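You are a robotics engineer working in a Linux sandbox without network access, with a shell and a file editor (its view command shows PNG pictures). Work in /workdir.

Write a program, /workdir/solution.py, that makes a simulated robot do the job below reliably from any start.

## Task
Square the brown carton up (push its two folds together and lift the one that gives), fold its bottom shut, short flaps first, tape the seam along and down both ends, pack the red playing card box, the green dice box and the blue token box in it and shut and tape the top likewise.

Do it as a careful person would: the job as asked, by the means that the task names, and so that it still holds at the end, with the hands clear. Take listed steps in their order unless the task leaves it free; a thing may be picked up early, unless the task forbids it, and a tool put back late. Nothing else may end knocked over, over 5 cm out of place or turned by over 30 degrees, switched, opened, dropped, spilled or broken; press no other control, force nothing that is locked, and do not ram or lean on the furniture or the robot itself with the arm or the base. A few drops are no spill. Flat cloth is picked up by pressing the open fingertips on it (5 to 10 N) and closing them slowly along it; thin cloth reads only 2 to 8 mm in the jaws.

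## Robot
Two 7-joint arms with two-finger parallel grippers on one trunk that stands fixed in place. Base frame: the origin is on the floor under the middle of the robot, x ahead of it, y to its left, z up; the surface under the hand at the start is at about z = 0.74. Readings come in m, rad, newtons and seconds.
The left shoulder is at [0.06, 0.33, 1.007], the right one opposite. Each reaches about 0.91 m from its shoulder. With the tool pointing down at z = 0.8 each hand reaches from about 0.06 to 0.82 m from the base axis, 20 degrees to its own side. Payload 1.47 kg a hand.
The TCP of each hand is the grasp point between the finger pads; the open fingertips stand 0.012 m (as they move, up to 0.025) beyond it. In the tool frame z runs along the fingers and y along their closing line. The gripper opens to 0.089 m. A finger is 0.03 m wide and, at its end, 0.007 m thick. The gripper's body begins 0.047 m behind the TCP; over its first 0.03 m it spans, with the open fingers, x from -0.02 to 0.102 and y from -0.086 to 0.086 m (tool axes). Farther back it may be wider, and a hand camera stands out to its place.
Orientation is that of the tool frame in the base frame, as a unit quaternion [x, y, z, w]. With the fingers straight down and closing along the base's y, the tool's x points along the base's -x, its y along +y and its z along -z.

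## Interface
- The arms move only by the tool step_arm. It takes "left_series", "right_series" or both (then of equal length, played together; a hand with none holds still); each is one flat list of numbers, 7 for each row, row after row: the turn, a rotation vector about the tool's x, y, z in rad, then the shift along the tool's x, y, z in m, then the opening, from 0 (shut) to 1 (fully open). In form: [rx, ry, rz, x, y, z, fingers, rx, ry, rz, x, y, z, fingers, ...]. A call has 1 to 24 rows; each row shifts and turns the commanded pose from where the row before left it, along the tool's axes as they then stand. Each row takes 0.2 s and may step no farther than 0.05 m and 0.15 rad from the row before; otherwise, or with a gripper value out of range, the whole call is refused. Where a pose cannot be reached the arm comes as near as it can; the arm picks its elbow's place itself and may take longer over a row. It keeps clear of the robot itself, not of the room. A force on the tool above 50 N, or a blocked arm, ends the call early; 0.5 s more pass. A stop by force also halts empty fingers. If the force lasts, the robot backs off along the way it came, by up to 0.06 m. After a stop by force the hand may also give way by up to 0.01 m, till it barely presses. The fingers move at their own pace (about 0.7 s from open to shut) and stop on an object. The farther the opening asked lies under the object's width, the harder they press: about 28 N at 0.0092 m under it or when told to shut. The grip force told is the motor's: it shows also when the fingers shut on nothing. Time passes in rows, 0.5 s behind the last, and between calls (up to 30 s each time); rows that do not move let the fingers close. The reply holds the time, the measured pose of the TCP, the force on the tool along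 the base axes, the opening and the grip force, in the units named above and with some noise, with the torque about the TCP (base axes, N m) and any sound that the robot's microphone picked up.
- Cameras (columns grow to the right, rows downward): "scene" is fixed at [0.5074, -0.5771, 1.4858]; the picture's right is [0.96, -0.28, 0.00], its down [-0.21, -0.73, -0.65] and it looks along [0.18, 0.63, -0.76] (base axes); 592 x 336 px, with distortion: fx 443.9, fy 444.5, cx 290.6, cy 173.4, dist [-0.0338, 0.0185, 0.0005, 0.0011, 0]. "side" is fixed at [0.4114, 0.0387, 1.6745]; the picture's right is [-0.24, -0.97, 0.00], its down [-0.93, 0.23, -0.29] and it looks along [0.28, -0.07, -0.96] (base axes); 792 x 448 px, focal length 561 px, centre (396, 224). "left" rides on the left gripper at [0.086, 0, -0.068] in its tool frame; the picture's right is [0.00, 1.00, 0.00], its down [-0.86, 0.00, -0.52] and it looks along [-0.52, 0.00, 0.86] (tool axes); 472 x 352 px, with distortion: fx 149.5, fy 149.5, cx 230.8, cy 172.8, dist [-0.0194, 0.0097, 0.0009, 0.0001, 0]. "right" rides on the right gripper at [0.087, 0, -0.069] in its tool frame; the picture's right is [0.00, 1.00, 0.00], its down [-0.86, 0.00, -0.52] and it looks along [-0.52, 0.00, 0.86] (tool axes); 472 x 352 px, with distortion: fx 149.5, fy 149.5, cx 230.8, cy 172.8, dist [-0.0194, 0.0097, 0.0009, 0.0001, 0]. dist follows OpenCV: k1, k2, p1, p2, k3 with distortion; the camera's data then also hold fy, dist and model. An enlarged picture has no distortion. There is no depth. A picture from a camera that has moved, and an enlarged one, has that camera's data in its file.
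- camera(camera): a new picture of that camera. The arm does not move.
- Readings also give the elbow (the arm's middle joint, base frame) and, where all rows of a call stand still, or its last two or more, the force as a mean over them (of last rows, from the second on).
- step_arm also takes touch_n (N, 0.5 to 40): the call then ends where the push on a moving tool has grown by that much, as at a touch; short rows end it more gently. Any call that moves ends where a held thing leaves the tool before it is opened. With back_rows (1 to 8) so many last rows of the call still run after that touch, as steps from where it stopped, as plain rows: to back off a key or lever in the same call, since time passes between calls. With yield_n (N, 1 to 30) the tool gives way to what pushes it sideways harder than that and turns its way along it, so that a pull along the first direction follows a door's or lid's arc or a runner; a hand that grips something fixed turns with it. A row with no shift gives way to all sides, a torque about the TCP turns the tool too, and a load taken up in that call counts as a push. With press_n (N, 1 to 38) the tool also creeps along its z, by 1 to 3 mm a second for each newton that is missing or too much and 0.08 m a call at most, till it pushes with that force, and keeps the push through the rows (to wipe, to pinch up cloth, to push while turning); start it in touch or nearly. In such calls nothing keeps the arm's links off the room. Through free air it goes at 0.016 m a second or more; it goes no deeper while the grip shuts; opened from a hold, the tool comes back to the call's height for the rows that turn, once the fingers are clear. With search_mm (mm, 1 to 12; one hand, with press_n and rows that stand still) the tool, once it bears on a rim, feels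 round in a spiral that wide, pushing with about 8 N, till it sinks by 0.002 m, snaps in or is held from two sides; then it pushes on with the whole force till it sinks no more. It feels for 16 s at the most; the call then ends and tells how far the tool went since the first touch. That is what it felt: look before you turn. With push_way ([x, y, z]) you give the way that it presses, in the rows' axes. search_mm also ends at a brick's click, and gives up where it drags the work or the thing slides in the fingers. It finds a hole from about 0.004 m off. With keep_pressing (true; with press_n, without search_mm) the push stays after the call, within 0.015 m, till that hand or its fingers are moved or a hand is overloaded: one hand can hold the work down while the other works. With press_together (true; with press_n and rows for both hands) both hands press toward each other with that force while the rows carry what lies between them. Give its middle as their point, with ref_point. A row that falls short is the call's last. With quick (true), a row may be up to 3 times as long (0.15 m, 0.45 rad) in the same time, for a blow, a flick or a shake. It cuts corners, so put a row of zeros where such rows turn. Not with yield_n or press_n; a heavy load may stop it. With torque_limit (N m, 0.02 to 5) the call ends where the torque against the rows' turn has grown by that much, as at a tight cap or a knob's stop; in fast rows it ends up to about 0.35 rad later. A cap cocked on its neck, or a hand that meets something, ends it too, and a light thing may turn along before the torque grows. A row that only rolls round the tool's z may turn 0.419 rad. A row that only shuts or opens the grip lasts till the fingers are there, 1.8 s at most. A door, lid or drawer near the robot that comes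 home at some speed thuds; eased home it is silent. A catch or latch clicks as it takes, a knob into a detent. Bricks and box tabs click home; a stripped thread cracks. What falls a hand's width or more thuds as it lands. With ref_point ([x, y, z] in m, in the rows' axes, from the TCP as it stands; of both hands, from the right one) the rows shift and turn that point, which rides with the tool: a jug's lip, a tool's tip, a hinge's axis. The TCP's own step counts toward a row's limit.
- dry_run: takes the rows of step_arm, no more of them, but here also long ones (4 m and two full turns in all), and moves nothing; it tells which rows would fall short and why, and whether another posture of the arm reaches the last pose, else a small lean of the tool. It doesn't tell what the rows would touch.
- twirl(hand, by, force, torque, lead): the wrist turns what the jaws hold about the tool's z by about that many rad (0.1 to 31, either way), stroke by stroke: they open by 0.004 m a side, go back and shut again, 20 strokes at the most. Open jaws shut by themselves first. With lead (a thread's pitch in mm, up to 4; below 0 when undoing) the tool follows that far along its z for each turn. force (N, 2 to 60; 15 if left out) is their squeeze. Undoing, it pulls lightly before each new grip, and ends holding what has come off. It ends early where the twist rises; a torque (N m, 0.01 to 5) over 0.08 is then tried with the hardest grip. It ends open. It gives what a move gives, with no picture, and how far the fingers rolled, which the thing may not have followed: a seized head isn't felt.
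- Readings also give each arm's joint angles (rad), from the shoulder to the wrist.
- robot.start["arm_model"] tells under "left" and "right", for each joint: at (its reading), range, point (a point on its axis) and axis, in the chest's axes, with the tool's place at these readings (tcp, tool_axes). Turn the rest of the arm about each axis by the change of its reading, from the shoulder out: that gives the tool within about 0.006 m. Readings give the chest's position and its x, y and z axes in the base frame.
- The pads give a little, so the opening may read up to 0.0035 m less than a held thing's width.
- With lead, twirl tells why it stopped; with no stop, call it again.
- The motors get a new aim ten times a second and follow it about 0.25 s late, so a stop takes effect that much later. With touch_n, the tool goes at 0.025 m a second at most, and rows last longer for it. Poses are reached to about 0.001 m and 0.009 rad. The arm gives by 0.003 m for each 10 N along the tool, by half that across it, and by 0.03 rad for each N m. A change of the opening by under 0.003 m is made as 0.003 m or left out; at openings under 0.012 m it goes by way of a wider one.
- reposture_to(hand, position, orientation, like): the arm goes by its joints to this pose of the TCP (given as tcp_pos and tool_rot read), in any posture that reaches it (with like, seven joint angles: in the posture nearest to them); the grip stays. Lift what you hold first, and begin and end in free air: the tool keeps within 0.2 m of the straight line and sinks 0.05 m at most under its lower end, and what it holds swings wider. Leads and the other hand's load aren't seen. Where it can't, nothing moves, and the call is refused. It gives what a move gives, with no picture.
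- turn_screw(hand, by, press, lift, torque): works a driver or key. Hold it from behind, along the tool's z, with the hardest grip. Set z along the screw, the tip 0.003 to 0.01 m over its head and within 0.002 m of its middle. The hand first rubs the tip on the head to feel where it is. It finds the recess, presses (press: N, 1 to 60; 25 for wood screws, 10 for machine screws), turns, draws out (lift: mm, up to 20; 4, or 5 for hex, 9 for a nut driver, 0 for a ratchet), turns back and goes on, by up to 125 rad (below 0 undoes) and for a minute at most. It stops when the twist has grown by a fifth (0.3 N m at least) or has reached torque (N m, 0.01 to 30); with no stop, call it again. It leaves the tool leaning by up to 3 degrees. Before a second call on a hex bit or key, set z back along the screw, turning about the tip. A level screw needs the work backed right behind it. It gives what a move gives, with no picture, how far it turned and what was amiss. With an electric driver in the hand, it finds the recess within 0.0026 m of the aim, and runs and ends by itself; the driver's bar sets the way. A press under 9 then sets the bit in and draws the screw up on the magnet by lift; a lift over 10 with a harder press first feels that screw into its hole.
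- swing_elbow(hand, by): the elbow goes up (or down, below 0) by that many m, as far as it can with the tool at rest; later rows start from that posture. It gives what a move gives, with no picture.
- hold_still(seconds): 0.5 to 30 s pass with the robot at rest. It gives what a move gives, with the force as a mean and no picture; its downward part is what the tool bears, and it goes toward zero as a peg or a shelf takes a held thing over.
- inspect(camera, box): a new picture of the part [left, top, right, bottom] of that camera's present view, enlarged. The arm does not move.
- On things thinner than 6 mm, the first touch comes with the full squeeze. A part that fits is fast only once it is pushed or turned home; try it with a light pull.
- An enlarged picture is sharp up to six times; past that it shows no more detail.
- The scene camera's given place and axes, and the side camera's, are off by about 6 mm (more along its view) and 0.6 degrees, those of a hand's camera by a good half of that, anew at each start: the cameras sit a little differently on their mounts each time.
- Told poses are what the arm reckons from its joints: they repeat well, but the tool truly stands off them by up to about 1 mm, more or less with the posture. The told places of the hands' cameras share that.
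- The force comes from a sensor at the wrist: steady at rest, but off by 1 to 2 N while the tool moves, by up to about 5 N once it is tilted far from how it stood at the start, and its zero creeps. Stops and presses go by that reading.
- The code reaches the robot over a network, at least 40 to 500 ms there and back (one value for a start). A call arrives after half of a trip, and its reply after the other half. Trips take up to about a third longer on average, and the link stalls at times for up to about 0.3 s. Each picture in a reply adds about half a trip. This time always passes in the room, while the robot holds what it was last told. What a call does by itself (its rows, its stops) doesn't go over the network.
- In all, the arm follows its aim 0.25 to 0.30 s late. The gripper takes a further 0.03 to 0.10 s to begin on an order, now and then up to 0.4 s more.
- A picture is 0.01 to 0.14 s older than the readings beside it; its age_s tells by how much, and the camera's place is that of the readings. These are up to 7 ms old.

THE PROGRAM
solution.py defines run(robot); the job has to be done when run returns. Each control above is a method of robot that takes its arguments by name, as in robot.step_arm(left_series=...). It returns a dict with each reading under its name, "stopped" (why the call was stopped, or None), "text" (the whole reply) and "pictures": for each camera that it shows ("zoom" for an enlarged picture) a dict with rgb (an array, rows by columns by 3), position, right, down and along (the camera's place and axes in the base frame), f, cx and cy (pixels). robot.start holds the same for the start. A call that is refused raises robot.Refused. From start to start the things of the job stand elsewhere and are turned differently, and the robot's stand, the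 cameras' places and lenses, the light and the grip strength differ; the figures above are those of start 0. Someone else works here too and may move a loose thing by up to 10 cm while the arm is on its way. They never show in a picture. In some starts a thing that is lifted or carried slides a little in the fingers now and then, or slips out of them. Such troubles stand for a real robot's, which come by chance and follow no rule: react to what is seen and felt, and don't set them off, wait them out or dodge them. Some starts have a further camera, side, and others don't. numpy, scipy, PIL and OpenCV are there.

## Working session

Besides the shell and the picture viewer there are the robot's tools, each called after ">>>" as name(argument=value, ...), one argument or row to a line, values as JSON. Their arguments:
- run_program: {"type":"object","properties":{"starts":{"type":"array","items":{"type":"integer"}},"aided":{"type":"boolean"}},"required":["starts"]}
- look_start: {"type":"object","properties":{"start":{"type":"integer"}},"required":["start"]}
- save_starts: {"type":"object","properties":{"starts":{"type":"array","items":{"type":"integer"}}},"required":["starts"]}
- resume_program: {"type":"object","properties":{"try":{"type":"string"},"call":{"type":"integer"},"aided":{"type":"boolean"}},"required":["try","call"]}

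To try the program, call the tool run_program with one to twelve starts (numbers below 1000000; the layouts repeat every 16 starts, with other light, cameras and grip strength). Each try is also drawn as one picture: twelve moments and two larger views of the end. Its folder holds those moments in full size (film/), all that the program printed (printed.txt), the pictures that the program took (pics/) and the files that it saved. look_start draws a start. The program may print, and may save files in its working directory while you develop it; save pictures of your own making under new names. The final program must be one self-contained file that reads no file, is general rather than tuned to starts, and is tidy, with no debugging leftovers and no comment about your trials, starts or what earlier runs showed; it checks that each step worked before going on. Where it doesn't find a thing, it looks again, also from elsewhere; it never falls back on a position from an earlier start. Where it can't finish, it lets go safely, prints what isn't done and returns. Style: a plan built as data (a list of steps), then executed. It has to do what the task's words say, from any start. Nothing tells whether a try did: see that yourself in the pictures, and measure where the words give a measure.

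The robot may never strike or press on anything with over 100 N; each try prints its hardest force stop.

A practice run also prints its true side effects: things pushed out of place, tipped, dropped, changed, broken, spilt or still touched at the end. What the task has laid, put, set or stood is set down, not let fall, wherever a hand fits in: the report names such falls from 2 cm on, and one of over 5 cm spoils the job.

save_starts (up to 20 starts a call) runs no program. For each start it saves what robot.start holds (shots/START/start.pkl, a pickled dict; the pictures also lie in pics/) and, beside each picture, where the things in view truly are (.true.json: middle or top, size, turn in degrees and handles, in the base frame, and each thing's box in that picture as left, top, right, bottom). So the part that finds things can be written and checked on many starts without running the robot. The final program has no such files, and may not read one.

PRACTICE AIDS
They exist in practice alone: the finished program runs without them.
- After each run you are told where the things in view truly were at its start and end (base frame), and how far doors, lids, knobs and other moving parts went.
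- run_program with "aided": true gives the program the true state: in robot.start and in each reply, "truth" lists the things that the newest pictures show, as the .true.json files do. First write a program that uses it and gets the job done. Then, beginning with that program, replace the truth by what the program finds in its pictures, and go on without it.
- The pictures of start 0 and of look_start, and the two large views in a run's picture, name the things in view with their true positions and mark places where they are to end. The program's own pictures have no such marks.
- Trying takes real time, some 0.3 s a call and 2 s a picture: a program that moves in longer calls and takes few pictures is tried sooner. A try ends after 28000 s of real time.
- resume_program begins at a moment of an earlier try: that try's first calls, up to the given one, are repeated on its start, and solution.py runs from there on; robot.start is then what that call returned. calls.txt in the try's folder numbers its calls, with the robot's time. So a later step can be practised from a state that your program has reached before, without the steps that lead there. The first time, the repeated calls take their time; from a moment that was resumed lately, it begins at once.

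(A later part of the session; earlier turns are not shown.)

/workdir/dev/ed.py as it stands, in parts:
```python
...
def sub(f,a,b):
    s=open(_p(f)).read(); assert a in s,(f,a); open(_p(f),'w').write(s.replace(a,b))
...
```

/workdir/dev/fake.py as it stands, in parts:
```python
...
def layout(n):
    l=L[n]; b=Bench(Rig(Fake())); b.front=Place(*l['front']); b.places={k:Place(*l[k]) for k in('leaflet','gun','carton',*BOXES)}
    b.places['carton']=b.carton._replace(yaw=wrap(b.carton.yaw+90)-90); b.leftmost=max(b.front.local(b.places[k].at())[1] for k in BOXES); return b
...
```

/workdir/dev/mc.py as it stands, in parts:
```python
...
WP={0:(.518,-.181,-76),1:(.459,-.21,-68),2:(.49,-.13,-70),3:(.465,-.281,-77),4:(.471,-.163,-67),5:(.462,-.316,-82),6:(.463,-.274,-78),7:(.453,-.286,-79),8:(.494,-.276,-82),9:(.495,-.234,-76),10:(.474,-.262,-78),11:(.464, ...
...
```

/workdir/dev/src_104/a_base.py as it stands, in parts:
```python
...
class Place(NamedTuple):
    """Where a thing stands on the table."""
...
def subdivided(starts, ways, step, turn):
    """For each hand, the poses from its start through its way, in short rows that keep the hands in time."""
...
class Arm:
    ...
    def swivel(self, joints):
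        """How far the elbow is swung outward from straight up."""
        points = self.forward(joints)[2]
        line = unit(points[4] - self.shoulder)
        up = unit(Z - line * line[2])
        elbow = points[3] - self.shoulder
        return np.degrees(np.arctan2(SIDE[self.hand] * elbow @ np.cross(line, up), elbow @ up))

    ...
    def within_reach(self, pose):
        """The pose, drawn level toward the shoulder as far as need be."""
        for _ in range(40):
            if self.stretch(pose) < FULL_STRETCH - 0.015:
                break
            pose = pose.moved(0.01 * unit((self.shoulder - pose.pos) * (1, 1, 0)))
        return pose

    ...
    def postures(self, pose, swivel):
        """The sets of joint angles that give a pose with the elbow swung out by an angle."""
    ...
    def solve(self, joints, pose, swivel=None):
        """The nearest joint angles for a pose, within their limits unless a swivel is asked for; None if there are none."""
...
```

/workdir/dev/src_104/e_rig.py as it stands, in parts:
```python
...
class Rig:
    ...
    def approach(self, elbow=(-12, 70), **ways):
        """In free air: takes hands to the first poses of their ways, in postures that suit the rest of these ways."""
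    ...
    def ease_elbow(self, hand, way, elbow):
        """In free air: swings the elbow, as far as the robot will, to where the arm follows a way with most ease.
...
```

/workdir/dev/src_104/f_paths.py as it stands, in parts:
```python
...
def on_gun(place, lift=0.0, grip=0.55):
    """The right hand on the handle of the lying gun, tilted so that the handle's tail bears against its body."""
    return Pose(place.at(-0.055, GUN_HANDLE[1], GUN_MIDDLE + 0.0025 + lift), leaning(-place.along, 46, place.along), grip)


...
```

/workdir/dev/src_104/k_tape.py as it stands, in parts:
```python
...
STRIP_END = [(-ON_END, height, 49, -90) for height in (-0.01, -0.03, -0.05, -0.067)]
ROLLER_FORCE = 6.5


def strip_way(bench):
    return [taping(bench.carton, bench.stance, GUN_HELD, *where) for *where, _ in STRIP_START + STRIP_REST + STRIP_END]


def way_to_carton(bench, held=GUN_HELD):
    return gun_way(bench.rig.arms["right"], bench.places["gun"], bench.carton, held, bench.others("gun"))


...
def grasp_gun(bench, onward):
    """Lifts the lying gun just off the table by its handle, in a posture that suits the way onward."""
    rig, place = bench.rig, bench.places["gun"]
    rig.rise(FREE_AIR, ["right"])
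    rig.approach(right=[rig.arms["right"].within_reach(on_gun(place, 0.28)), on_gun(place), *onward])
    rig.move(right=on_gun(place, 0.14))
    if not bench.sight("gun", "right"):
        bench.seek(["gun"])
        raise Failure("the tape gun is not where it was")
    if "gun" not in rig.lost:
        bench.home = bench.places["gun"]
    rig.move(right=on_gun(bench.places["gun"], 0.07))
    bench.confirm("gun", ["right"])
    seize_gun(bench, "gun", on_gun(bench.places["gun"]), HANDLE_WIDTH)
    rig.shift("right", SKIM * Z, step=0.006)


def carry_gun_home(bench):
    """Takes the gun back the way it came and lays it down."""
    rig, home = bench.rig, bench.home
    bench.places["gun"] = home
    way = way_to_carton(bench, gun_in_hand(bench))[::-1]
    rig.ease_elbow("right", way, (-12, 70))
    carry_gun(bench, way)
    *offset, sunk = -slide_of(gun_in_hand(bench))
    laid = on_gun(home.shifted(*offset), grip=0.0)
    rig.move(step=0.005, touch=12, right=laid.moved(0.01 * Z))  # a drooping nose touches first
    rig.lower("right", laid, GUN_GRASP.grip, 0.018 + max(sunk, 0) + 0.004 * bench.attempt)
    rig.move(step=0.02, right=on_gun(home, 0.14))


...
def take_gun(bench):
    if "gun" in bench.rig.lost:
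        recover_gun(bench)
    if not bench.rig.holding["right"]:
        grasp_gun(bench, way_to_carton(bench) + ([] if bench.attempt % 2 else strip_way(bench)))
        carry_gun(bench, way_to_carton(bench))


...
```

View /workdir/m.png

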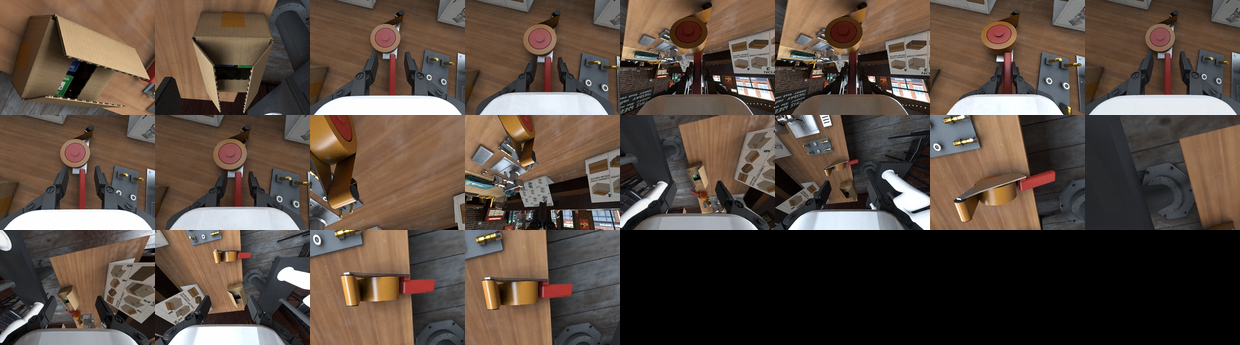

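View /workdir/runs/104_start130/film.png

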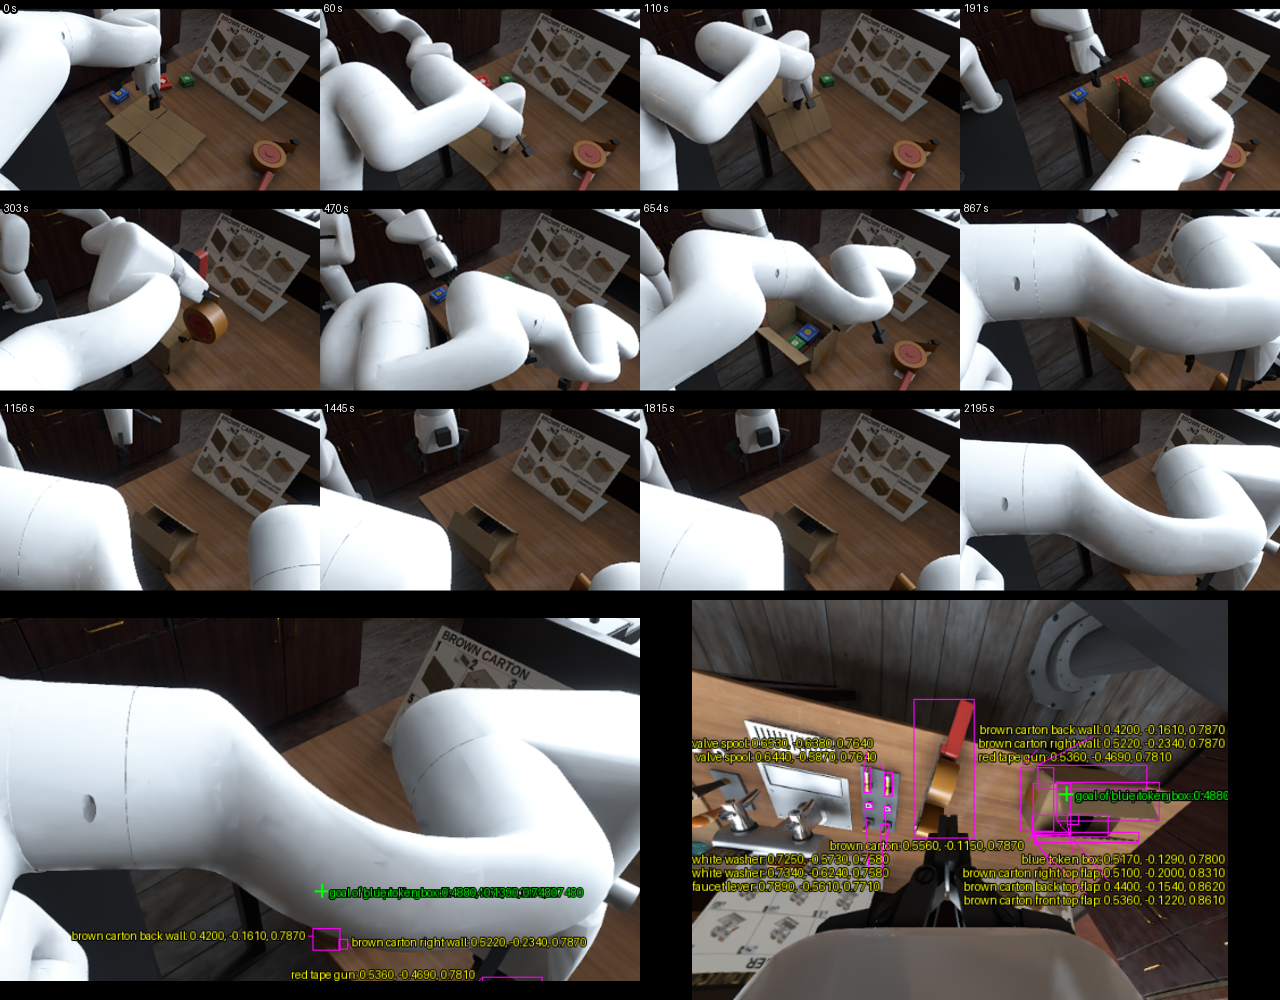

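```bash
cd /workdir/dev; python - <<'E'
from ed import *
sub('k_tape','''    rig.approach(right=[rig.arms["right"].within_reach(on_gun(place, 0.28)), on_gun(place), *onward])''','''    rig.approach(GUN_ELBOW, right=[rig.arms["right"].within_reach(on_gun(place, 0.28)), on_gun(place), *onward])''')
sub('k_tape','''ROLLER_FORCE = 6.5
''','''ROLLER_FORCE = 6.5
GUN_ELBOW = (40, 90)  # swung far out, so that neither the wrist nor the shoulder goes through a straight line
''')
sub('k_tape','''        grasp_gun(bench, way_to_carton(bench) + ([] if bench.attempt % 2 else strip_way(bench)))''','''        grasp_gun(bench, way_to_carton(bench) + ([] if bench.attempt % 4 == 3 else strip_way(bench)))''')
sub('k_tape','''    rig.ease_elbow("right", way, (-12, 70))''','''    rig.ease_elbow("right", way, GUN_ELBOW)''')
E
cat > mc.sh <<'E'
export OMP_NUM_THREADS=1; cd /workdir/dev; (timeout 550 python mc.py "range(${1:-0},${1:-0}+64)" > /tmp/a.txt 2>&1 & timeout 550 python mc.py "range(${1:-0}+64,${1:-0}+128)" > /tmp/b.txt 2>&1; wait); cat /tmp/a.txt /tmp/b.txt | cut -c1-200
E
bash mc.sh; grep -n "EDGE_SLOPES\|TAIL_DOWN\|NOSE_DOWN" ../src/*.py | cut -c1-190; sed -n '/^GUN_/p;/^def on_edge/,/^def box_size/p' ../src/b_shapes.py | head -60; sed -n '/^def look_of/,/^def spot/p' ../src/d_survey.py
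```

```text
4 L4 on flaps [ 0.53 -0.43 10.75] retu0:SHORT return_gun right [ 2.2 -0.2 -2.4  1.7 -3.1 -0.9  2.6] retu1: retu2: retu3: retu4: retu5: GAVE UP
20 L4 upright [ 0.54 -0.43 10.14] retu0:SHORT return_gun right [ 2.2 -0.2 -2.5  1.7 -3.1 -0.9  2.6] retu1: retu2: retu3: retu4: retu5: GAVE UP
33 L1 on flaps [ 0.59 -0.49  4.93] tape0:roll_strip right [ 2.9  0.2 -3.1  2.6 -0.1 -0.  -3.1] tape1: tape2: tape3: tape4: tape5: GAVE UP
36 L4 on flaps [ 0.53 -0.42 11.4 ] retu0:SHORT return_gun right [ 2.1 -0.2 -2.4  1.8 -3.1 -0.9  2.6] retu1: retu2: retu3: retu4: retu5: GAVE UP
40 L8 on flaps [  0.57  -0.61 365.21] tape0:roll_strip right [ 2.8  0.4 -3.1  2.7 -0.1  0.1 -3.1] tape1: tape2: tape3: tape4: tape5: GAVE UP
51 L3 upright [  0.49  -0.66 -18.2 ] tape0:roll_strip right [ 2.7  0.2 -3.1  2.7 -0.2 -0.1 -2.9] tape1: tape2: tape3: tape4: tape5: GAVE UP
done 115s
68 L4 on flaps [ 0.54 -0.43 11.39] retu0:SHORT return_gun right [ 2.2 -0.2 -2.5  1.7 -3.1 -0.9  2.6] retu1: retu2: retu3: retu4: retu5: GAVE UP
69 L5 on flaps [ 0.49 -0.65  1.63] tape0:roll_strip right [ 0.9 -1.2 -1.1  2.5 -1.1  0.8 -3.1] tape1: tape2:
75 L11 on flaps [  0.57  -0.54 350.5 ] retu0:SHORT return_gun right [-0.4  0.9 -0.2  0.5 -3.  -1.6  2.8] retu1: retu2: retu3: retu4: retu5: GAVE UP
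84 L4 upright [ 0.53 -0.43 11.3 ] retu0:SHORT return_gun right [ 2.5 -0.3 -2.8  1.6 -3.1 -1.   2.6] retu1: retu2: retu3: retu4: retu5: GAVE UP
100 L4 on flaps [ 0.51 -0.41 14.47] retu0:SHORT return_gun right [ 0.3  0.7 -1.1  1.  -2.5 -1.7  2.3] retu1: retu2: retu3: retu4: retu5: GAVE UP
116 L4 upright [ 0.56 -0.43 14.54] tape0:roll_strip right [ 3.   0.2 -3.1  2.6 -0.2 -0.1 -3. ] tape1: tape2: tape3: tape4: tape5: GAVE UP
126 L14 upright [  0.55  -0.54 361.41] tape0:roll_strip right [ 2.9  0.2 -3.1  2.6 -0.1 -0.1 -3. ] tape1: tape2: tape3: tape4: tape5: GAVE UP
done 114s
../src/b_shapes.py:27:FLAT, TIPPED, NOSE_DOWN, TAIL_DOWN = range(4)
../src/b_shapes.py:28:EDGE_SLOPES = {NOSE_DOWN: 49, TAIL_DOWN: -22}
../src/b_shapes.py:115:    faces = (0.024, -0.024) if rest in EDGE_SLOPES else (0.024,)
../src/b_shapes.py:122:    return [block.placed(*on_edge(EDGE_SLOPES[rest])) for block in blocks + [plate]] if rest in EDGE_SLOPES else blocks
../src/d_survey.py:23:             NOSE_DOWN: (0.165, [(0, 0, 0.04, 0.013)], 180),
../src/d_survey.py:24:             TAIL_DOWN: (0.035, [(0, 0, 0.06, 0.016)], 180)}
../src/f_paths.py:151:    axes, origin = on_edge(EDGE_SLOPES[rest])
../src/f_paths.py:152:    rot = leaning(place.along, 35) if rest == NOSE_DOWN else leaning(-place.along, 15)
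../src/f_paths.py:161:        rot = (tool_axes(nose * cos(tilt) - place.across * sin(tilt), place.across) if rest == NOSE_DOWN
../src/f_paths.py:163:        tail = place.shifted(0.001 * (slope - EDGE_SLOPES[rest])).world(origin + axes @ (GUN_HANDLE - 0.036 * X))
../src/f_paths.py:166:    grasp, *rising = map(pose, np.linspace(EDGE_SLOPES[rest], 90 if rest == NOSE_DOWN else EDGE_SLOPES[NOSE_DOWN], 6))
../src/g_bench.py:180:        for rest in EDGE_SLOPES:
../src/k_tape.py:134:    seize_gun(bench, "tail", grasp, HANDLE_DEPTH if rest == TAIL_DOWN else HANDLE_WIDTH)
../src/k_tape.py:136:    if rest == TAIL_DOWN:
../src/k_tape.py:197:        if bench.rests["gun"] in EDGE_SLOPES or not bench.sight("gun", "right"):
../src/k_tape.py:206:        elif rest not in EDGE_SLOPES:
GUN_MIDDLE = 0.029                # the gun as it lies, its nose toward +x
GUN_HANDLE = np.array([-0.089, -0.0165, GUN_MIDDLE])
GUN_ROLL = np.array([0.036, 0.010, GUN_MIDDLE])
GUN_ROLLER = np.array([0.1415, -0.0505, GUN_MIDDLE])
def on_edge(slope):
    """The axes and the origin of the gun as it stands on its roll or roller, the middle of its handle over the origin."""
    nose = X * cos(slope) - Z * sin(slope)
    axes = np.column_stack([nose, np.cross(Y, nose), Y])
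    height = max(0.054 - axes[2] @ GUN_ROLL, ROLLER_RADIUS - axes[2] @ GUN_ROLLER)
    return axes, np.r_[-axes[:2] @ GUN_HANDLE, height]


def gun_blocks(rest=FLAT):
    """The handle, the roll and the roller; unless the gun lies on it, also the plate that hides half of the roll."""
    faces = (0.024, -0.024) if rest in EDGE_SLOPES else (0.024,)
    blocks = [Block(GUN_HANDLE, (0.064, 0.0102, 0.013)),
              Block(GUN_ROLL, (0.042, 0.042, 0.024), rings=tuple(itertools.product((0.054, 0.036), faces))),
              Block(GUN_ROLLER, (0.009, 0.009, 0.025), rings=((ROLLER_RADIUS, 0.025),))]
    plate = Block(np.array([0.031, -0.012, 0.002]), (0.068, 0.032, 0.002), rings=())
    if rest == TIPPED:
        return [block._replace(centre=block.centre * (1, -1, -1) + 2 * GUN_MIDDLE * Z) for block in blocks + [plate]]
    return [block.placed(*on_edge(EDGE_SLOPES[rest])) for block in blocks + [plate]] if rest in EDGE_SLOPES else blocks


def leaflet_blocks():
    """The leaning leaflet behind the work, from the middle of its foot."""
    return [Block(np.array([0.065, 0, 0.13]), (0.01, 0.215, 0.145), turn_matrix(np.radians(23) * Y)),
            Block(np.array([0.14, 0, 0.1]), (0.06, 0.215, 0.1))]


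def hand_blocks(pose):
    """The room that a hand takes: its camera, its body, the wrist, and the fingers with their knuckles."""
    spread, tip = pose.grip * FULL_OPENING / 2, tip_length(pose.grip)
    parts = [((0.089, 0, -0.085), (0.014, 0.013, 0.017)), ((0, 0, -0.098), (0.031, 0.05, 0.052)),
             ((-0.045, 0, -0.102), (0.012, 0.03, 0.019)), ((0, 0, -0.22), (0.038, 0.038, 0.07))]
    for side in (-1, 1):
        parts += [((0, side * (spread + 0.0063), tip - 0.025), (0.0158, 0.007, 0.026)),
                  ((0, side * (spread + 0.014), tip - 0.053), (0.018, 0.016, 0.009)),
                  ((0, side * (spread + 0.019), tip - 0.078), (0.02, 0.025, 0.018))]
    return [Block(np.array(centre), half).placed(pose.rot, pose.pos) for centre, half in parts]


def edge_points(blocks, spacing=0.005):
    return np.concatenate([block.centre + block.outline(spacing)[0] @ block.axes.T for block in blocks])


@lru_cache
def hand_points(grip):
    return edge_points(hand_blocks(Pose(np.zeros(3), np.eye(3), grip)))


def clearance(points, blocks):
    return min((block.gap(points).min() for block in blocks), default=1.0)


def hand_room(pose, blocks):
    return clearance(hand_points(round(pose.grip, 2)) @ pose.rot.T + pose.pos, blocks)
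def look_of(name, rest, floor=0.0):
    if name == "gun":
        return Look(*HUES[name], *GUN_LOOKS[rest])
    length, width, height = box_size(name, rest)
    return Look(*HUES[name], floor + 0.6 * height, [(0, 0, length / 2, width / 2)], 180)


def level_grid(place, reach, height):
    offsets = np.arange(-round(reach / CELL), round(reach / CELL) + 1) * CELL
    return place.at(height=height) + offsets[:, None, None] * place.along + offsets[None, :, None] * place.across


def hue_map(view, grid, hues, blocks=()):
    """The least of some hues over a grid of points, and where the view shows the grid, away from some blocks."""
    seen = view.shows(grid, [block._replace(half=np.add(block.half, 0.012)) for block in blocks])
    tones = view.tones_at(grid)
    cast = np.median(tones[seen] @ REDNESS) if seen.any() else 0  # neither wood nor grey has a redness of its own
    return np.float32(((tones - cast * REDNESS / 2) @ np.transpose(hues)).min(-1) * seen), np.float32(seen)


def standing_out(maps, inside, around):
    """For each point of some hue maps, by how much a patch there exceeds its surroundings, as far as both are seen."""
    kernels = [np.float32(part / part.sum()) for part in (inside, around)]
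    total, count = 0, 0
    for values, seen in maps:
        (inner, inner_seen), (outer, outer_seen) = (
            [cv2.filter2D(image, -1, kernel, borderType=cv2.BORDER_CONSTANT) for image in (values, seen)] for kernel in kernels)
        weight = np.minimum(inner_seen, outer_seen) ** 2
        total = total + weight * (inner / (inner_seen + 1e-3) - outer / (outer_seen + 1e-3))
        count = count + weight
    return np.maximum(total / np.maximum(count, 0.8), 0)


def spot(views, look, guess, reach, blocks=()):
```

```bash
cd /workdir/dev; cat > post2.py <<'E'
from mc import *
def show(arm,q,path):
    tr=[q]
    for p in path:
        r=arm.solve(tr[-1],p)
        if r is None: return 'FAIL%d'%len(tr)
        tr.append(r)
    tr=np.array(tr); return '%d(q2 %.1f q5 %.1f q6 %.1f q7 %.1f)'%(arm.swivel(tr[-1]),abs(tr[:,1]).min(),tr[abs(tr[:,4]).argmax(),4],tr[:,5].min(),tr[abs(tr[:,6]).argmax(),6])
for n in (2,4,7,15):
    b=layout(n); b.state=(Place(*WP[n]),'upright',(90,42,88,42,88),90); arm=b.rig.arms['right']; way=way_to_carton(b); print('L',n,np.round(b.places['gun'],2))
    sd=lambda a,w:subdivided({'right':a},{'right':w},.08,.25)['right']
    for sw in (0,20,40,60,80):
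        q=[q for q in arm.postures(way[6],sw) if q[5]>0 and q[2]<0.3]
        if q: print(' ',sw,np.round(q[0][:3],1),'down',show(arm,q[0],sd(way[6],way[5::-1])),'ready',show(arm,q[0],sd(way[6],way[7:])),'strip',show(arm,q[0],sd(way[6],way[7:]+strip_way(b))))
E
python post2.py
```

```text
L 2 [ 0.74 -0.38 20.  ]
  0 [ 0.2  0.7 -0. ] down 38(q2 0.6 q5 0.6 q6 -0.2 q7 -1.5) ready 0(q2 0.0 q5 -1.2 q6 0.2 q7 -1.8) strip 12(q2 0.0 q5 -1.3 q6 -0.0 q7 -2.9)
  40 [ 2.9 -0.9 -2.2] down 30(q2 0.9 q5 -1.4 q6 -0.1 q7 -0.6) ready 21(q2 0.1 q5 -1.5 q6 0.5 q7 -1.6) strip -5(q2 0.0 q5 -1.5 q6 0.3 q7 -2.5)
  60 [ 2.8 -1.  -1.9] down 79(q2 1.0 q5 -1.9 q6 0.5 q7 -0.5) ready 55(q2 0.8 q5 -1.7 q6 1.1 q7 -1.7) strip -20(q2 0.1 q5 -1.8 q6 0.8 q7 -2.4)
  80 [ 2.8 -1.2 -1.6] down 113(q2 1.2 q5 -2.1 q6 0.9 q7 -0.5) ready 77(q2 1.1 q5 -1.9 q6 1.4 q7 -1.7) strip FAIL25
L 4 [ 0.54 -0.43 11.  ]
  0 [ 0.   0.6 -0. ] down -1(q2 0.0 q5 2.1 q6 0.2 q7 -2.6) ready 0(q2 0.0 q5 -1.2 q6 0.1 q7 -1.9) strip 9(q2 0.0 q5 -1.3 q6 -0.0 q7 -3.1)
  20 [ 2.9 -0.7 -2.6] down 4(q2 0.0 q5 2.2 q6 0.2 q7 -2.7) ready -3(q2 0.1 q5 -1.0 q6 0.0 q7 -2.1) strip FAIL11
  40 [ 2.7 -0.8 -2.2] down 20(q2 0.4 q5 -1.0 q6 -0.6 q7 -0.5) ready 37(q2 0.4 q5 -1.6 q6 0.7 q7 -1.7) strip -2(q2 0.0 q5 -1.6 q6 0.5 q7 -2.7)
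  60 [ 2.6 -1.  -1.8] down 86(q2 1.0 q5 -2.1 q6 0.6 q7 -0.5) ready 69(q2 0.9 q5 -1.8 q6 1.2 q7 -1.8) strip -11(q2 0.1 q5 -1.8 q6 0.9 q7 -2.6)
  80 [ 2.6 -1.2 -1.5] down 115(q2 1.2 q5 -2.2 q6 1.0 q7 -0.4) ready 86(q2 1.1 q5 -2.0 q6 1.4 q7 -1.9) strip -24(q2 0.2 q5 -2.0 q6 0.9 q7 -2.6)
L 7 [ 0.4  -0.65  0.  ]
  0 [-0.5  0.6 -0. ] down -2(q2 0.0 q5 1.6 q6 0.5 q7 -2.5) ready 2(q2 0.0 q5 -1.2 q6 0.0 q7 -2.1) strip 3(q2 0.0 q5 -1.2 q6 -0.0 q7 -3.1)
  20 [ 2.3 -0.6 -2.6] down 7(q2 0.0 q5 1.5 q6 0.5 q7 -2.5) ready -2(q2 0.0 q5 -1.0 q6 -0.0 q7 -2.4) strip FAIL13
  40 [ 2.1 -0.8 -2.1] down 53(q2 0.5 q5 -1.0 q6 0.1 q7 -0.7) ready 52(q2 0.4 q5 -1.7 q6 0.8 q7 -1.9) strip 0(q2 0.0 q5 -1.7 q6 0.6 q7 -2.8)
  60 [ 2.  -1.  -1.8] down 98(q2 1.0 q5 -1.6 q6 0.8 q7 -0.4) ready 77(q2 0.9 q5 -1.8 q6 1.2 q7 -1.9) strip -1(q2 0.0 q5 -1.8 q6 1.0 q7 -2.7)
  80 [ 1.9 -1.2 -1.5] down 113(q2 1.2 q5 -1.7 q6 1.0 q7 -0.4) ready 91(q2 1.1 q5 -1.9 q6 1.4 q7 -2.0) strip -3(q2 0.0 q5 -1.9 q6 1.2 q7 -2.7)
L 15 [  0.64  -0.44 340.  ]
  0 [ 0.   0.7 -0. ] down -25(q2 0.2 q5 -0.5 q6 -0.7 q7 -0.8) ready 0(q2 0.0 q5 -1.2 q6 0.3 q7 -1.7) strip 13(q2 0.0 q5 -1.3 q6 -0.0 q7 -2.7)
  20 [ 2.9 -0.8 -2.7] down 8(q2 0.2 q5 -2.6 q6 0.0 q7 2.6) ready -6(q2 0.0 q5 -1.0 q6 0.2 q7 -1.8) strip FAIL11
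  40 [ 2.7 -0.9 -2.2] down 18(q2 0.3 q5 -2.5 q6 0.2 q7 2.3) ready 32(q2 0.2 q5 -1.6 q6 0.8 q7 -1.5) strip -12(q2 0.1 q5 -1.6 q6 0.6 q7 -2.3)
  60 [ 2.7 -1.  -1.9] down 59(q2 1.0 q5 -2.4 q6 0.9 q7 1.7) ready 59(q2 0.8 q5 -1.7 q6 1.2 q7 -1.6) strip -31(q2 0.1 q5 -1.8 q6 0.9 q7 -2.3)
  80 [ 2.6 -1.2 -1.6] down 97(q2 1.2 q5 -2.5 q6 1.3 q7 1.2) ready 79(q2 1.1 q5 -1.9 q6 1.5 q7 -1.6) strip FAIL25
```

```bash
cd /workdir; ls; ls src dev | head -120; wc -l src/*.py solution.py; diff -r src dev/src_104
```

```text
dev
m.png
m1.png
m2.png
m_scene0.png
m_scene1.png
m_side0.png
m_side1.png
m_side2.png
m_side3.png
pics
runs
shots
solution.py
src
start0
dev:
__pycache__
all.sh
brief.py
build.py
c118.py
c119.py
c119b.py
cal.pkl
e1.py
e2.py
e3.py
e4.py
e5.py
e6.py
e7.py
ed.py
fake.py
flats.py
gunheld.py
gunmap.py
harness.py
held.py
held2.py
idx.py
kin.py
layouts.pkl
layouts.py
lib.py
mc.py
mc.sh
mont.py
mount_078_start90.pkl
mount_086_start93.pkl
mount_095_start104.pkl
mount_095_start106.pkl
mount_101_start119.pkl
mounts.py
off.py
pics.py
plot.py
post.py
post2.py
seams.py
seeks.py
sights.py
sk.py
solution_066.py
solution_070.py
solution_074.py
solution_075.py
solution_078.py
solution_086.py
solution_094.py
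solution_101.py
solution_104.py
src_065_ok
src_066_ok
src_070
src_074
src_075
src_078
src_085
src_086
src_094
src_101
src_104
src_ctx10_start
src_ctx13_start
src_ctx16_start
src_ctx7_start
src_ctx8_start
src_ctx9_start
st
strip.py
t2.py
t3.py
t4.py
t5.py
t_b.py
t_col.py
t_conf.py
t_edge.py
t_edge2.py
t_edge3.py
t_false.py
t_flip.py
t_gsup.py
t_gsup2.py
t_gw.py
t_j7.py
t_m.py
t_red.py
t_s2.py
t_show.py
t_slide.py
t_tape.py
t_via.py
t_w.py
tidy.py
trace.py
truth.py
vis.py
wayplot.py
why.py
x_a.py
x_carry.py
x_drop.py
x_fall.py
x_fall2.py
x_lost.py
x_rec.py
x_roll.py
x_rollpics.py
x_set.py
x_slid.py
x_slide.py
x_sq.py
x_survey.py
   291 src/a_base.py
   157 src/b_shapes.py
   231 src/c_sight.py
    93 src/d_survey.py
   215 src/e_rig.py
   190 src/f_paths.py
   268 src/g_bench.py
    90 src/h_room.py
   109 src/i_flat.py
   118 src/j_fold.py
   324 src/k_tape.py
   191 src/l_pack.py
    91 src/z_plan.py
  2367 solution.py
  4735 total
diff -r src/k_tape.py dev/src_104/k_tape.py
15d14
< GUN_ELBOW = (40, 90)  # swung far out, so that neither the wrist nor the shoulder goes through a straight line
164c163
<     rig.approach(GUN_ELBOW, right=[rig.arms["right"].within_reach(on_gun(place, 0.28)), on_gun(place), *onward])
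---
>     rig.approach(right=[rig.arms["right"].within_reach(on_gun(place, 0.28)), on_gun(place), *onward])
182c181
<     rig.ease_elbow("right", way, GUN_ELBOW)
---
>     rig.ease_elbow("right", way, (-12, 70))
219c218
<         grasp_gun(bench, way_to_carton(bench) + ([] if bench.attempt % 4 == 3 else strip_way(bench)))
---
>         grasp_gun(bench, way_to_carton(bench) + ([] if bench.attempt % 2 else strip_way(bench)))
```

```bash
cd /workdir; cat src/k_tape.py
```

```text
# ---------------------------------------------------------------------------- steps: taping

ON_END, ON_LID = END + ROLLER_RADIUS, ROLLER_RADIUS
# The roller's way: along, height, the gun's lean, and which way the surface faces (None round a corner).
STRIP_START = [(ON_END, -0.065, 5, 90), (ON_END, -0.036, 5, 90), (ON_END, -0.008, 5, 90), (ON_END, 0.002, 5, None),
               (0.108, 0.012, 5, None), (0.093, ON_LID + 0.003, 5, None), (0.093, ON_LID, 5, 0), (0.07, ON_LID, 5, 0),
               (0.045, ON_LID, 5, 0)]
STRIP_REST = [(0.02, ON_LID, 10, 0), (-0.005, ON_LID, 12, 0), (-0.03, ON_LID, 18, 0), (-0.055, ON_LID, 28, 0),
              (-0.078, ON_LID, 38, 0), (-0.095, ON_LID, 46, 0), (-0.111, 0.009, 49, None), (-ON_END - 0.004, -0.002, 49, None),
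              (-ON_END - 0.004, -0.01, 49, None)]
STRIP_END = [(-ON_END, height, 49, -90) for height in (-0.01, -0.03, -0.05, -0.067)]
ROLLER_FORCE = 6.5
GUN_ELBOW = (40, 90)  # swung far out, so that neither the wrist nor the shoulder goes through a straight line


def strip_way(bench):
    return [taping(bench.carton, bench.stance, GUN_HELD, *where) for *where, _ in STRIP_START + STRIP_REST + STRIP_END]


def way_to_carton(bench, held=GUN_HELD):
    return gun_way(bench.rig.arms["right"], bench.places["gun"], bench.carton, held, bench.others("gun"))


def gun_in_hand(bench):
    """How the gun hangs in the fingers. If that is not to be seen, it is taken to have slid to the end of its handle."""
    with suppress(Failure):
        return bench.in_hand("right", GUN_GRASP, (0.0, 0.03, 0.06, 0.09))
    return GUN_HELD.moved(0.09 * GUN_HELD.rot[:, 0])


def slide_of(held):
    """How far the gun has slid in the fingers: toward its nose, to its left and up."""
    return GUN_GRASP.rot @ (held.pos - GUN_HELD.pos)


def firmly_held(bench):
    """How the gun hangs in the fingers, if that will do for taping."""
    held = gun_in_hand(bench)
    if any(abs(slide_of(held)) / (0.03, 0.008, 0.014) > 1 + bench.attempt / 8):
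        bench.rig.lost.add("gun")
        raise Failure("the tape gun has slid in the fingers")
    return held


def carry_gun(bench, way):
    """Takes the gun along the rest of a way, from wherever on it the hand is."""
    rig = bench.rig
    rig.move(right=way[np.argmax([np.sum(pose.rot * rig.aim["right"].rot) for pose in way]):])
    rig.settle("right")


def withdraw_gun(bench):
    """Takes the gun from wherever it is at the carton back over the lid, and down beside the right end."""
    rig, place, held = bench.rig, bench.carton, gun_in_hand(bench)
    along, _, height = place.local(rig.aim["right"].pos + rig.aim["right"].rot @ (held.pos + held.rot @ GUN_ROLLER))
    if along < ON_END:
        rig.shift("right", max(MIDDLE[bench.stance] + LID + ON_LID + SKIM - height, 0) * Z, step=0.025)
        rig.move(step=0.025, right=[taping(place, bench.stance, held, onward, ON_LID + SKIM, lean)
                                    for onward, lean in ((0, 10), (ON_END + 0.015, 5)) if onward > along])
    if rig.move(step=0.005, touch=5, right=way_to_carton(bench, held)[-1]):
        rig.shift("right", SKIM * Z, step=0.006)


def seize_gun(bench, name, pose, *widths):
    rig = bench.rig
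    rig.settle("right")
    if rig.move(step=0.01, touch=10, right=pose):
        raise Failure(f"the hand meets something above the {TITLES[name]}")
    rig.seize("right", name, 0.0)
    if not min(widths) - 0.004 < rig.width("right") < max(widths) + 0.004:
        rig.holding["right"] = None
        raise Failure(f"it is not the {TITLES[name]} that is between the fingers")


def hang_gun(bench):
    """Lifts the fallen gun by the tail of its handle, which pivots in the fingers till the gun hangs."""
    rig, arm, side = bench.rig, bench.rig.arms["right"], -1 if bench.rests["gun"] == TIPPED else 1
    cramped = hand_room(on_tail(bench.places["gun"], side, 0, 0), bench.others("gun")) < 0.015

    def lifting(angle, grip=0.0):
        return on_tail(bench.places["gun"], side, angle, cramped * side * 30 * cos(angle), grip)

    bench.step_aside("right")
    rig.approach(right=[arm.lifted(on_tail(bench.places["gun"], side, 35, 0), 0.3), lifting(0), arm.within_reach(lifting(90))])
    if not bench.sight("gun", "right"):
        raise Failure("the tape gun is not where it was")
    rig.move(right=arm.lifted(lifting(0, 0.5), 0.2))
    seize_gun(bench, "tail", lifting(0, 0.5), HANDLE_WIDTH, HANDLE_DEPTH)
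    rig.move(step=0.012, right=[arm.within_reach(lifting(angle)) for angle in range(15, 91, 15)])


def way_on_edge(bench):
    """The hand's way with the roll of the gun on edge to the free room at its home."""
    arm = bench.rig.arms["right"]
    grasp, goal = (on_roll(place, bench.rests["gun"]) for place in (bench.places["gun"], bench.home.shifted(GUN_HANDLE[0])))
    way = subdivided({"right": grasp}, {"right": [grasp, *arm.way_round(grasp, goal)]}, 0.04, 0.24)["right"]
    points = (edge_points(bench.blocks("gun"), 0.02) - grasp.pos) @ grasp.rot
    swept = np.concatenate([points @ pose.rot.T + pose.pos for pose in way])
    lift = 0.08 if clearance(swept + 0.08 * Z, bench.blocks("carton")) > 0.02 else bench.top + 0.03
    return [arm.within_reach(pose.moved(lift * Z)) for pose in way] + [arm.within_reach(goal)]


def fetch_gun(bench):
    """Takes the gun that stands on edge by its roll, which is high above whatever lies around, and carries it to its home."""
    rig, way = bench.rig, way_on_edge(bench)
    grasp = on_roll(bench.places["gun"], bench.rests["gun"]).opened(1.0)
    rig.approach(right=[rig.arms["right"].lifted(grasp, FREE_AIR), grasp, *way])
    rig.move(right=way[0].opened(1.0))
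    seize_gun(bench, "roll", grasp, ROLL_WIDTH)
    rig.move(step=0.012, turn=0.08, right=way[:-1])


def stand_gun(bench):
    *_, above, standing = way_on_edge(bench)
    bench.rig.move(step=0.012, turn=0.08, right=above)
    bench.rig.lower("right", standing, 1.0, 0.03)
    bench.rig.move(step=0.012, right=above.opened(1.0))


def raise_tail(bench):
    """Rolls the gun that stands on edge forward: from its tail onto its nose, or from there till it hangs."""
    rig, arm, rest = bench.rig, bench.rig.arms["right"], bench.rests["gun"]

    def cost(tilt):
        way = tail_way(arm, bench.places["gun"], rest, tilt)
        return (strain(rig, [{"right": pose} for pose in way]) + (tilt / 30) ** 2
                + lacking([hand_room(pose, bench.others("gun")) for pose in way], 0.03, 0.005))

    before, grasp, *rising = tail_way(arm, bench.places["gun"], rest, min(range(-45, 46, 15), key=cost))
    rig.approach(right=[arm.lifted(before, FREE_AIR), before, grasp, *rising])
    rig.move(step=0.02, right=before)
    seize_gun(bench, "tail", grasp, HANDLE_DEPTH if rest == TAIL_DOWN else HANDLE_WIDTH)
    rig.move(step=0.012, turn=0.08, right=rising)
    if rest == TAIL_DOWN:
        rig.release("right", grasp.grip)


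def lay_gun(bench):
    """Sets the nose of the hanging gun down at its home, and lowers the handle so that the gun lies on its right side."""
    rig, arm = bench.rig, bench.rig.arms["right"]
    laying = [on_tail(bench.home.shifted(-0.06), 1, angle, 46) for angle in range(90, 0, -15)]
    passing = np.linspace(rig.aim["right"].pos, laying[0].pos) * (1, 1, 0) + (TABLE + 0.08) * Z
    height = 0.37 if clearance(passing, bench.blocks("carton")) > 0.12 else 0.33 + bench.top
    rig.rise(height, ["right"], step=0.015)
    ways = [subdivided(rig.aim, {"right": arm.way_round(rig.aim["right"], arm.lifted(laying[0], height), laps)}, 0.06, 0.24)
            for laps in (0, -1, 1)]  # the wrist may be wound up either way
    way = min((way["right"] for way in ways), key=lambda way: arm.effort(rig.joints("right"), way, (-30, 90), ()))
    rig.move(step=0.02, turn=0.08, right=[*way, laying[0].moved(0.04 * Z)])
    rig.move(step=0.004, touch=2, right=laying[0])
    slack = rig.aim["right"].pos - laying[0].pos
    rig.move(step=0.008, right=[pose.moved(slack) for pose in laying])
    rig.move(step=0.004, touch=12, right=on_tail(bench.home, 1, 3, 46))  # the nose slides home
    rig.lower("right", on_tail(bench.home, 1, 0, 46), 0.55)
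    rig.move(step=0.02, right=on_gun(bench.home, 0.14))
    bench.places["gun"], bench.rests["gun"] = bench.home, FLAT


def grasp_gun(bench, onward):
    """Lifts the lying gun just off the table by its handle, in a posture that suits the way onward."""
    rig, place = bench.rig, bench.places["gun"]
    rig.rise(FREE_AIR, ["right"])
    rig.approach(GUN_ELBOW, right=[rig.arms["right"].within_reach(on_gun(place, 0.28)), on_gun(place), *onward])
    rig.move(right=on_gun(place, 0.14))
    if not bench.sight("gun", "right"):
        bench.seek(["gun"])
        raise Failure("the tape gun is not where it was")
    if "gun" not in rig.lost:
        bench.home = bench.places["gun"]
    rig.move(right=on_gun(bench.places["gun"], 0.07))
    bench.confirm("gun", ["right"])
    seize_gun(bench, "gun", on_gun(bench.places["gun"]), HANDLE_WIDTH)
    rig.shift("right", SKIM * Z, step=0.006)


def carry_gun_home(bench):
    """Takes the gun back the way it came and lays it down."""
    rig, home = bench.rig, bench.home
    bench.places["gun"] = home
    way = way_to_carton(bench, gun_in_hand(bench))[::-1]
    rig.ease_elbow("right", way, GUN_ELBOW)
    carry_gun(bench, way)
    *offset, sunk = -slide_of(gun_in_hand(bench))
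    laid = on_gun(home.shifted(*offset), grip=0.0)
    rig.move(step=0.005, touch=12, right=laid.moved(0.01 * Z))  # a drooping nose touches first
    rig.lower("right", laid, GUN_GRASP.grip, 0.018 + max(sunk, 0) + 0.004 * bench.attempt)
    rig.move(step=0.02, right=on_gun(home, 0.14))


def recover_gun(bench):
    """Brings the gun to its home from wherever it is, and checks that it lies there."""
    rig, arm, home = bench.rig, bench.rig.arms["right"], bench.home
    for _ in range(5):
        if rig.holding["right"]:
            {"gun": carry_gun_home, "roll": stand_gun, "tail": lay_gun}[rig.holding["right"]](bench)
        if bench.rests["gun"] in EDGE_SLOPES or not bench.sight("gun", "right"):
            bench.seek(["gun"])
        place, rest = bench.places["gun"], bench.rests["gun"]
        if rest == FLAT and place.is_near(home, 0.035, 20):
            rig.lost.discard("gun")
            return
        rig.lost.add("gun")
        if rest == FLAT and place.is_near(home, 0.18, 70) and hand_room(on_gun(place), bench.others("gun")) > 0.015:
            grasp_gun(bench, [on_gun(home)])
        elif rest not in EDGE_SLOPES:
            hang_gun(bench)
        elif place.is_near(home.shifted(GUN_HANDLE[0]), 0.1, 40) or arm.stretch(on_roll(place, rest)) > FULL_STRETCH - 0.015:
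            raise_tail(bench)
        else:
            fetch_gun(bench)
    raise Failure("the tape gun does not lie at its home")


def take_gun(bench):
    if "gun" in bench.rig.lost:
        recover_gun(bench)
    if not bench.rig.holding["right"]:
        grasp_gun(bench, way_to_carton(bench) + ([] if bench.attempt % 4 == 3 else strip_way(bench)))
        carry_gun(bench, way_to_carton(bench))


def roll_strip(bench, held):
    """Rolls one strip up the right end, along the seam and down the left end. The left hand makes way once the tape holds."""
    rig, place, push = bench.rig, bench.carton, ROLLER_FORCE
    rig.move(rest=2, right=taping(place, bench.stance, held, ON_END + 0.015, -0.062, 5))
    rig.tare("right")
    gun, left = partial(taping, place, bench.stance, firmly_held(bench)), partial(on_lid, place, bench.stance)

    def roll_along(way):
        nonlocal push
        for *where, facing in way:
            if facing is None:
                rig.move(step=0.007, right=gun(*where))
                push = ROLLER_FORCE
                continue
            for _ in range(4):
                rig.move(step=0.007, turn=0.06, rest=2, right=gun(*where, facing, push))
                missing = ROLLER_FORCE - rig.force("right") @ (Z * cos(facing) + place.along * sin(facing))
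                push += np.clip(0.8 * missing, -5, 5)
                if missing < 2:
                    break
            else:
                raise Failure("the roller does not bear on the carton")

    rig.sounds.clear()
    roll_along(STRIP_START)
    if "rip" not in rig.sounds:
        raise Failure("the tape has not taken hold")
    bench.doubts, bench.angles[:] = [bench.state], 90
    rig.move(step=0.02, rest=2, left=[left(*SEAM_HOLD, 0.3, 0.025), left(*SIDE_HOLD, 0.0, 0.025), left(*SIDE_HOLD, 0.0, 0.008)])
    rig.tare("left")
    rig.bear(lambda gap: {"left": left(*SIDE_HOLD, 0.0, gap)}, -0.009, 21, -0.022)
    roll_along(STRIP_REST)
    rig.tare("right")
    roll_along(STRIP_END)
    for lean in (43, 39, 35, 31):  # till the blade has cut the tape
        if [sound for sound in rig.sounds if sound in ("rip", "snap")][-1:] == ["rip"]:
            rig.move(step=0.005, turn=0.05, rest=2, right=gun(*STRIP_END[-1][:2], lean, -90, push))
    rig.move(step=0.006, right=gun(-ON_END - 0.02, -0.066, 35))
    rig.move(left=[left(*SIDE_HOLD, 0.0, 0.02), left(*SIDE_HOLD, 0.0, 0.04).moved(0.03 * place.across)])


def lay_strip(bench):
    """Takes the gun to the carton, holds the long flaps down with the left hand and tapes them."""
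    take_gun(bench)
    rig, held = bench.rig, firmly_held(bench)
    carry_gun(bench, way_to_carton(bench, held))
    rig.ease_elbow("right", strip_way(bench), (-5, 65))
    any_fold = dict.fromkeys(() if bench.taped else (NEAR, FAR), np.arange(20, 76, 4))
    left = partial(on_lid, bench.view_carton(["left"], any_fold), bench.stance)
    rig.approach((25, 85), left=[left(*SEAM_HOLD, 0.75, 0.12), left(*SEAM_HOLD, 0, 0), left(*SIDE_HOLD, 0, 0)])
    bench.confirm("carton", ["left"])
    rig.move(rest=2, left=left(*SEAM_HOLD, 0.75, 0.05))
    rig.tare("left")
    rig.move(step=0.005, left=[left(*SEAM_HOLD, grip, gap) for grip, gap in ((0.65, 0.02), (0.5, 0), (0.3, -0.003))])
    rig.bear(lambda gap: {"left": left(*SEAM_HOLD, 0.2, gap)}, -0.009, 17, -0.02)
    try:
        roll_strip(bench, held)
    finally:
        if rig.holding["right"]:
            rig.back_off("right")
            withdraw_gun(bench)
    bench.view_carton(["left"])
    if not bench.taped:
        raise Failure("the flaps have sprung open")


def tape(bench):
    """Lays a strip. If the gun is lost once the tape holds, the look at the seam will tell whether it needs another."""
    if bench.rig.holding["right"] or not bench.taped:
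        lay_strip(bench)


def return_gun(bench):
    rig, arm = bench.rig, bench.rig.arms["right"]
    recover_gun(bench)
    above = arm.within_reach(Pose(bench.home.at(height=FREE_AIR), tool_axes(-Z, bench.home.along), 1.0))
    rig.move(right=arm.way_round(rig.aim["right"], above))
    rig.approach(right=[beside(bench.carton, FREE_AIR)["right"]])


def seam_is_taped(bench):
    """Compares the colour on the seam with the board's beside it, along the lid and down both ends."""
    run, across = np.meshgrid(np.linspace(-0.135, 0.135, 55), (-0.017, 0.017, -0.031, 0.031))
    height = MIDDLE[bench.stance] + LID - np.maximum(abs(run) - END, 0)
    points = bench.carton.world(np.dstack([np.clip(run, -END, END), across, height])).reshape(-1, 3)
    covered = False
    for hand in HANDS:
        view = bench.rig.picture(hand, points, 0.02)
        tones = view.tones_at(points).reshape(*run.shape, 3) * EDGE_WEIGHTS
        seen = view.shows(points, bench.blocks("carton")).reshape(run.shape).all(0)
        covered |= seen & (np.linalg.norm(tones[:2] - tones[2:], axis=-1).mean(0) > 0.11)
    return bench.taped and all(part.mean() > 0.5 for part in (covered[:5], covered[9:28], covered[28:-9], covered[-5:]))


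def look_over(bench):
    """Looks at the seam from both ends, and lays another strip if a part of it is bare."""
    empty_hands(bench)
    bench.view_carton()
    if not seam_is_taped(bench):
        lay_strip(bench)
        return_gun(bench)
        raise Failure("a part of the seam was bare")
```

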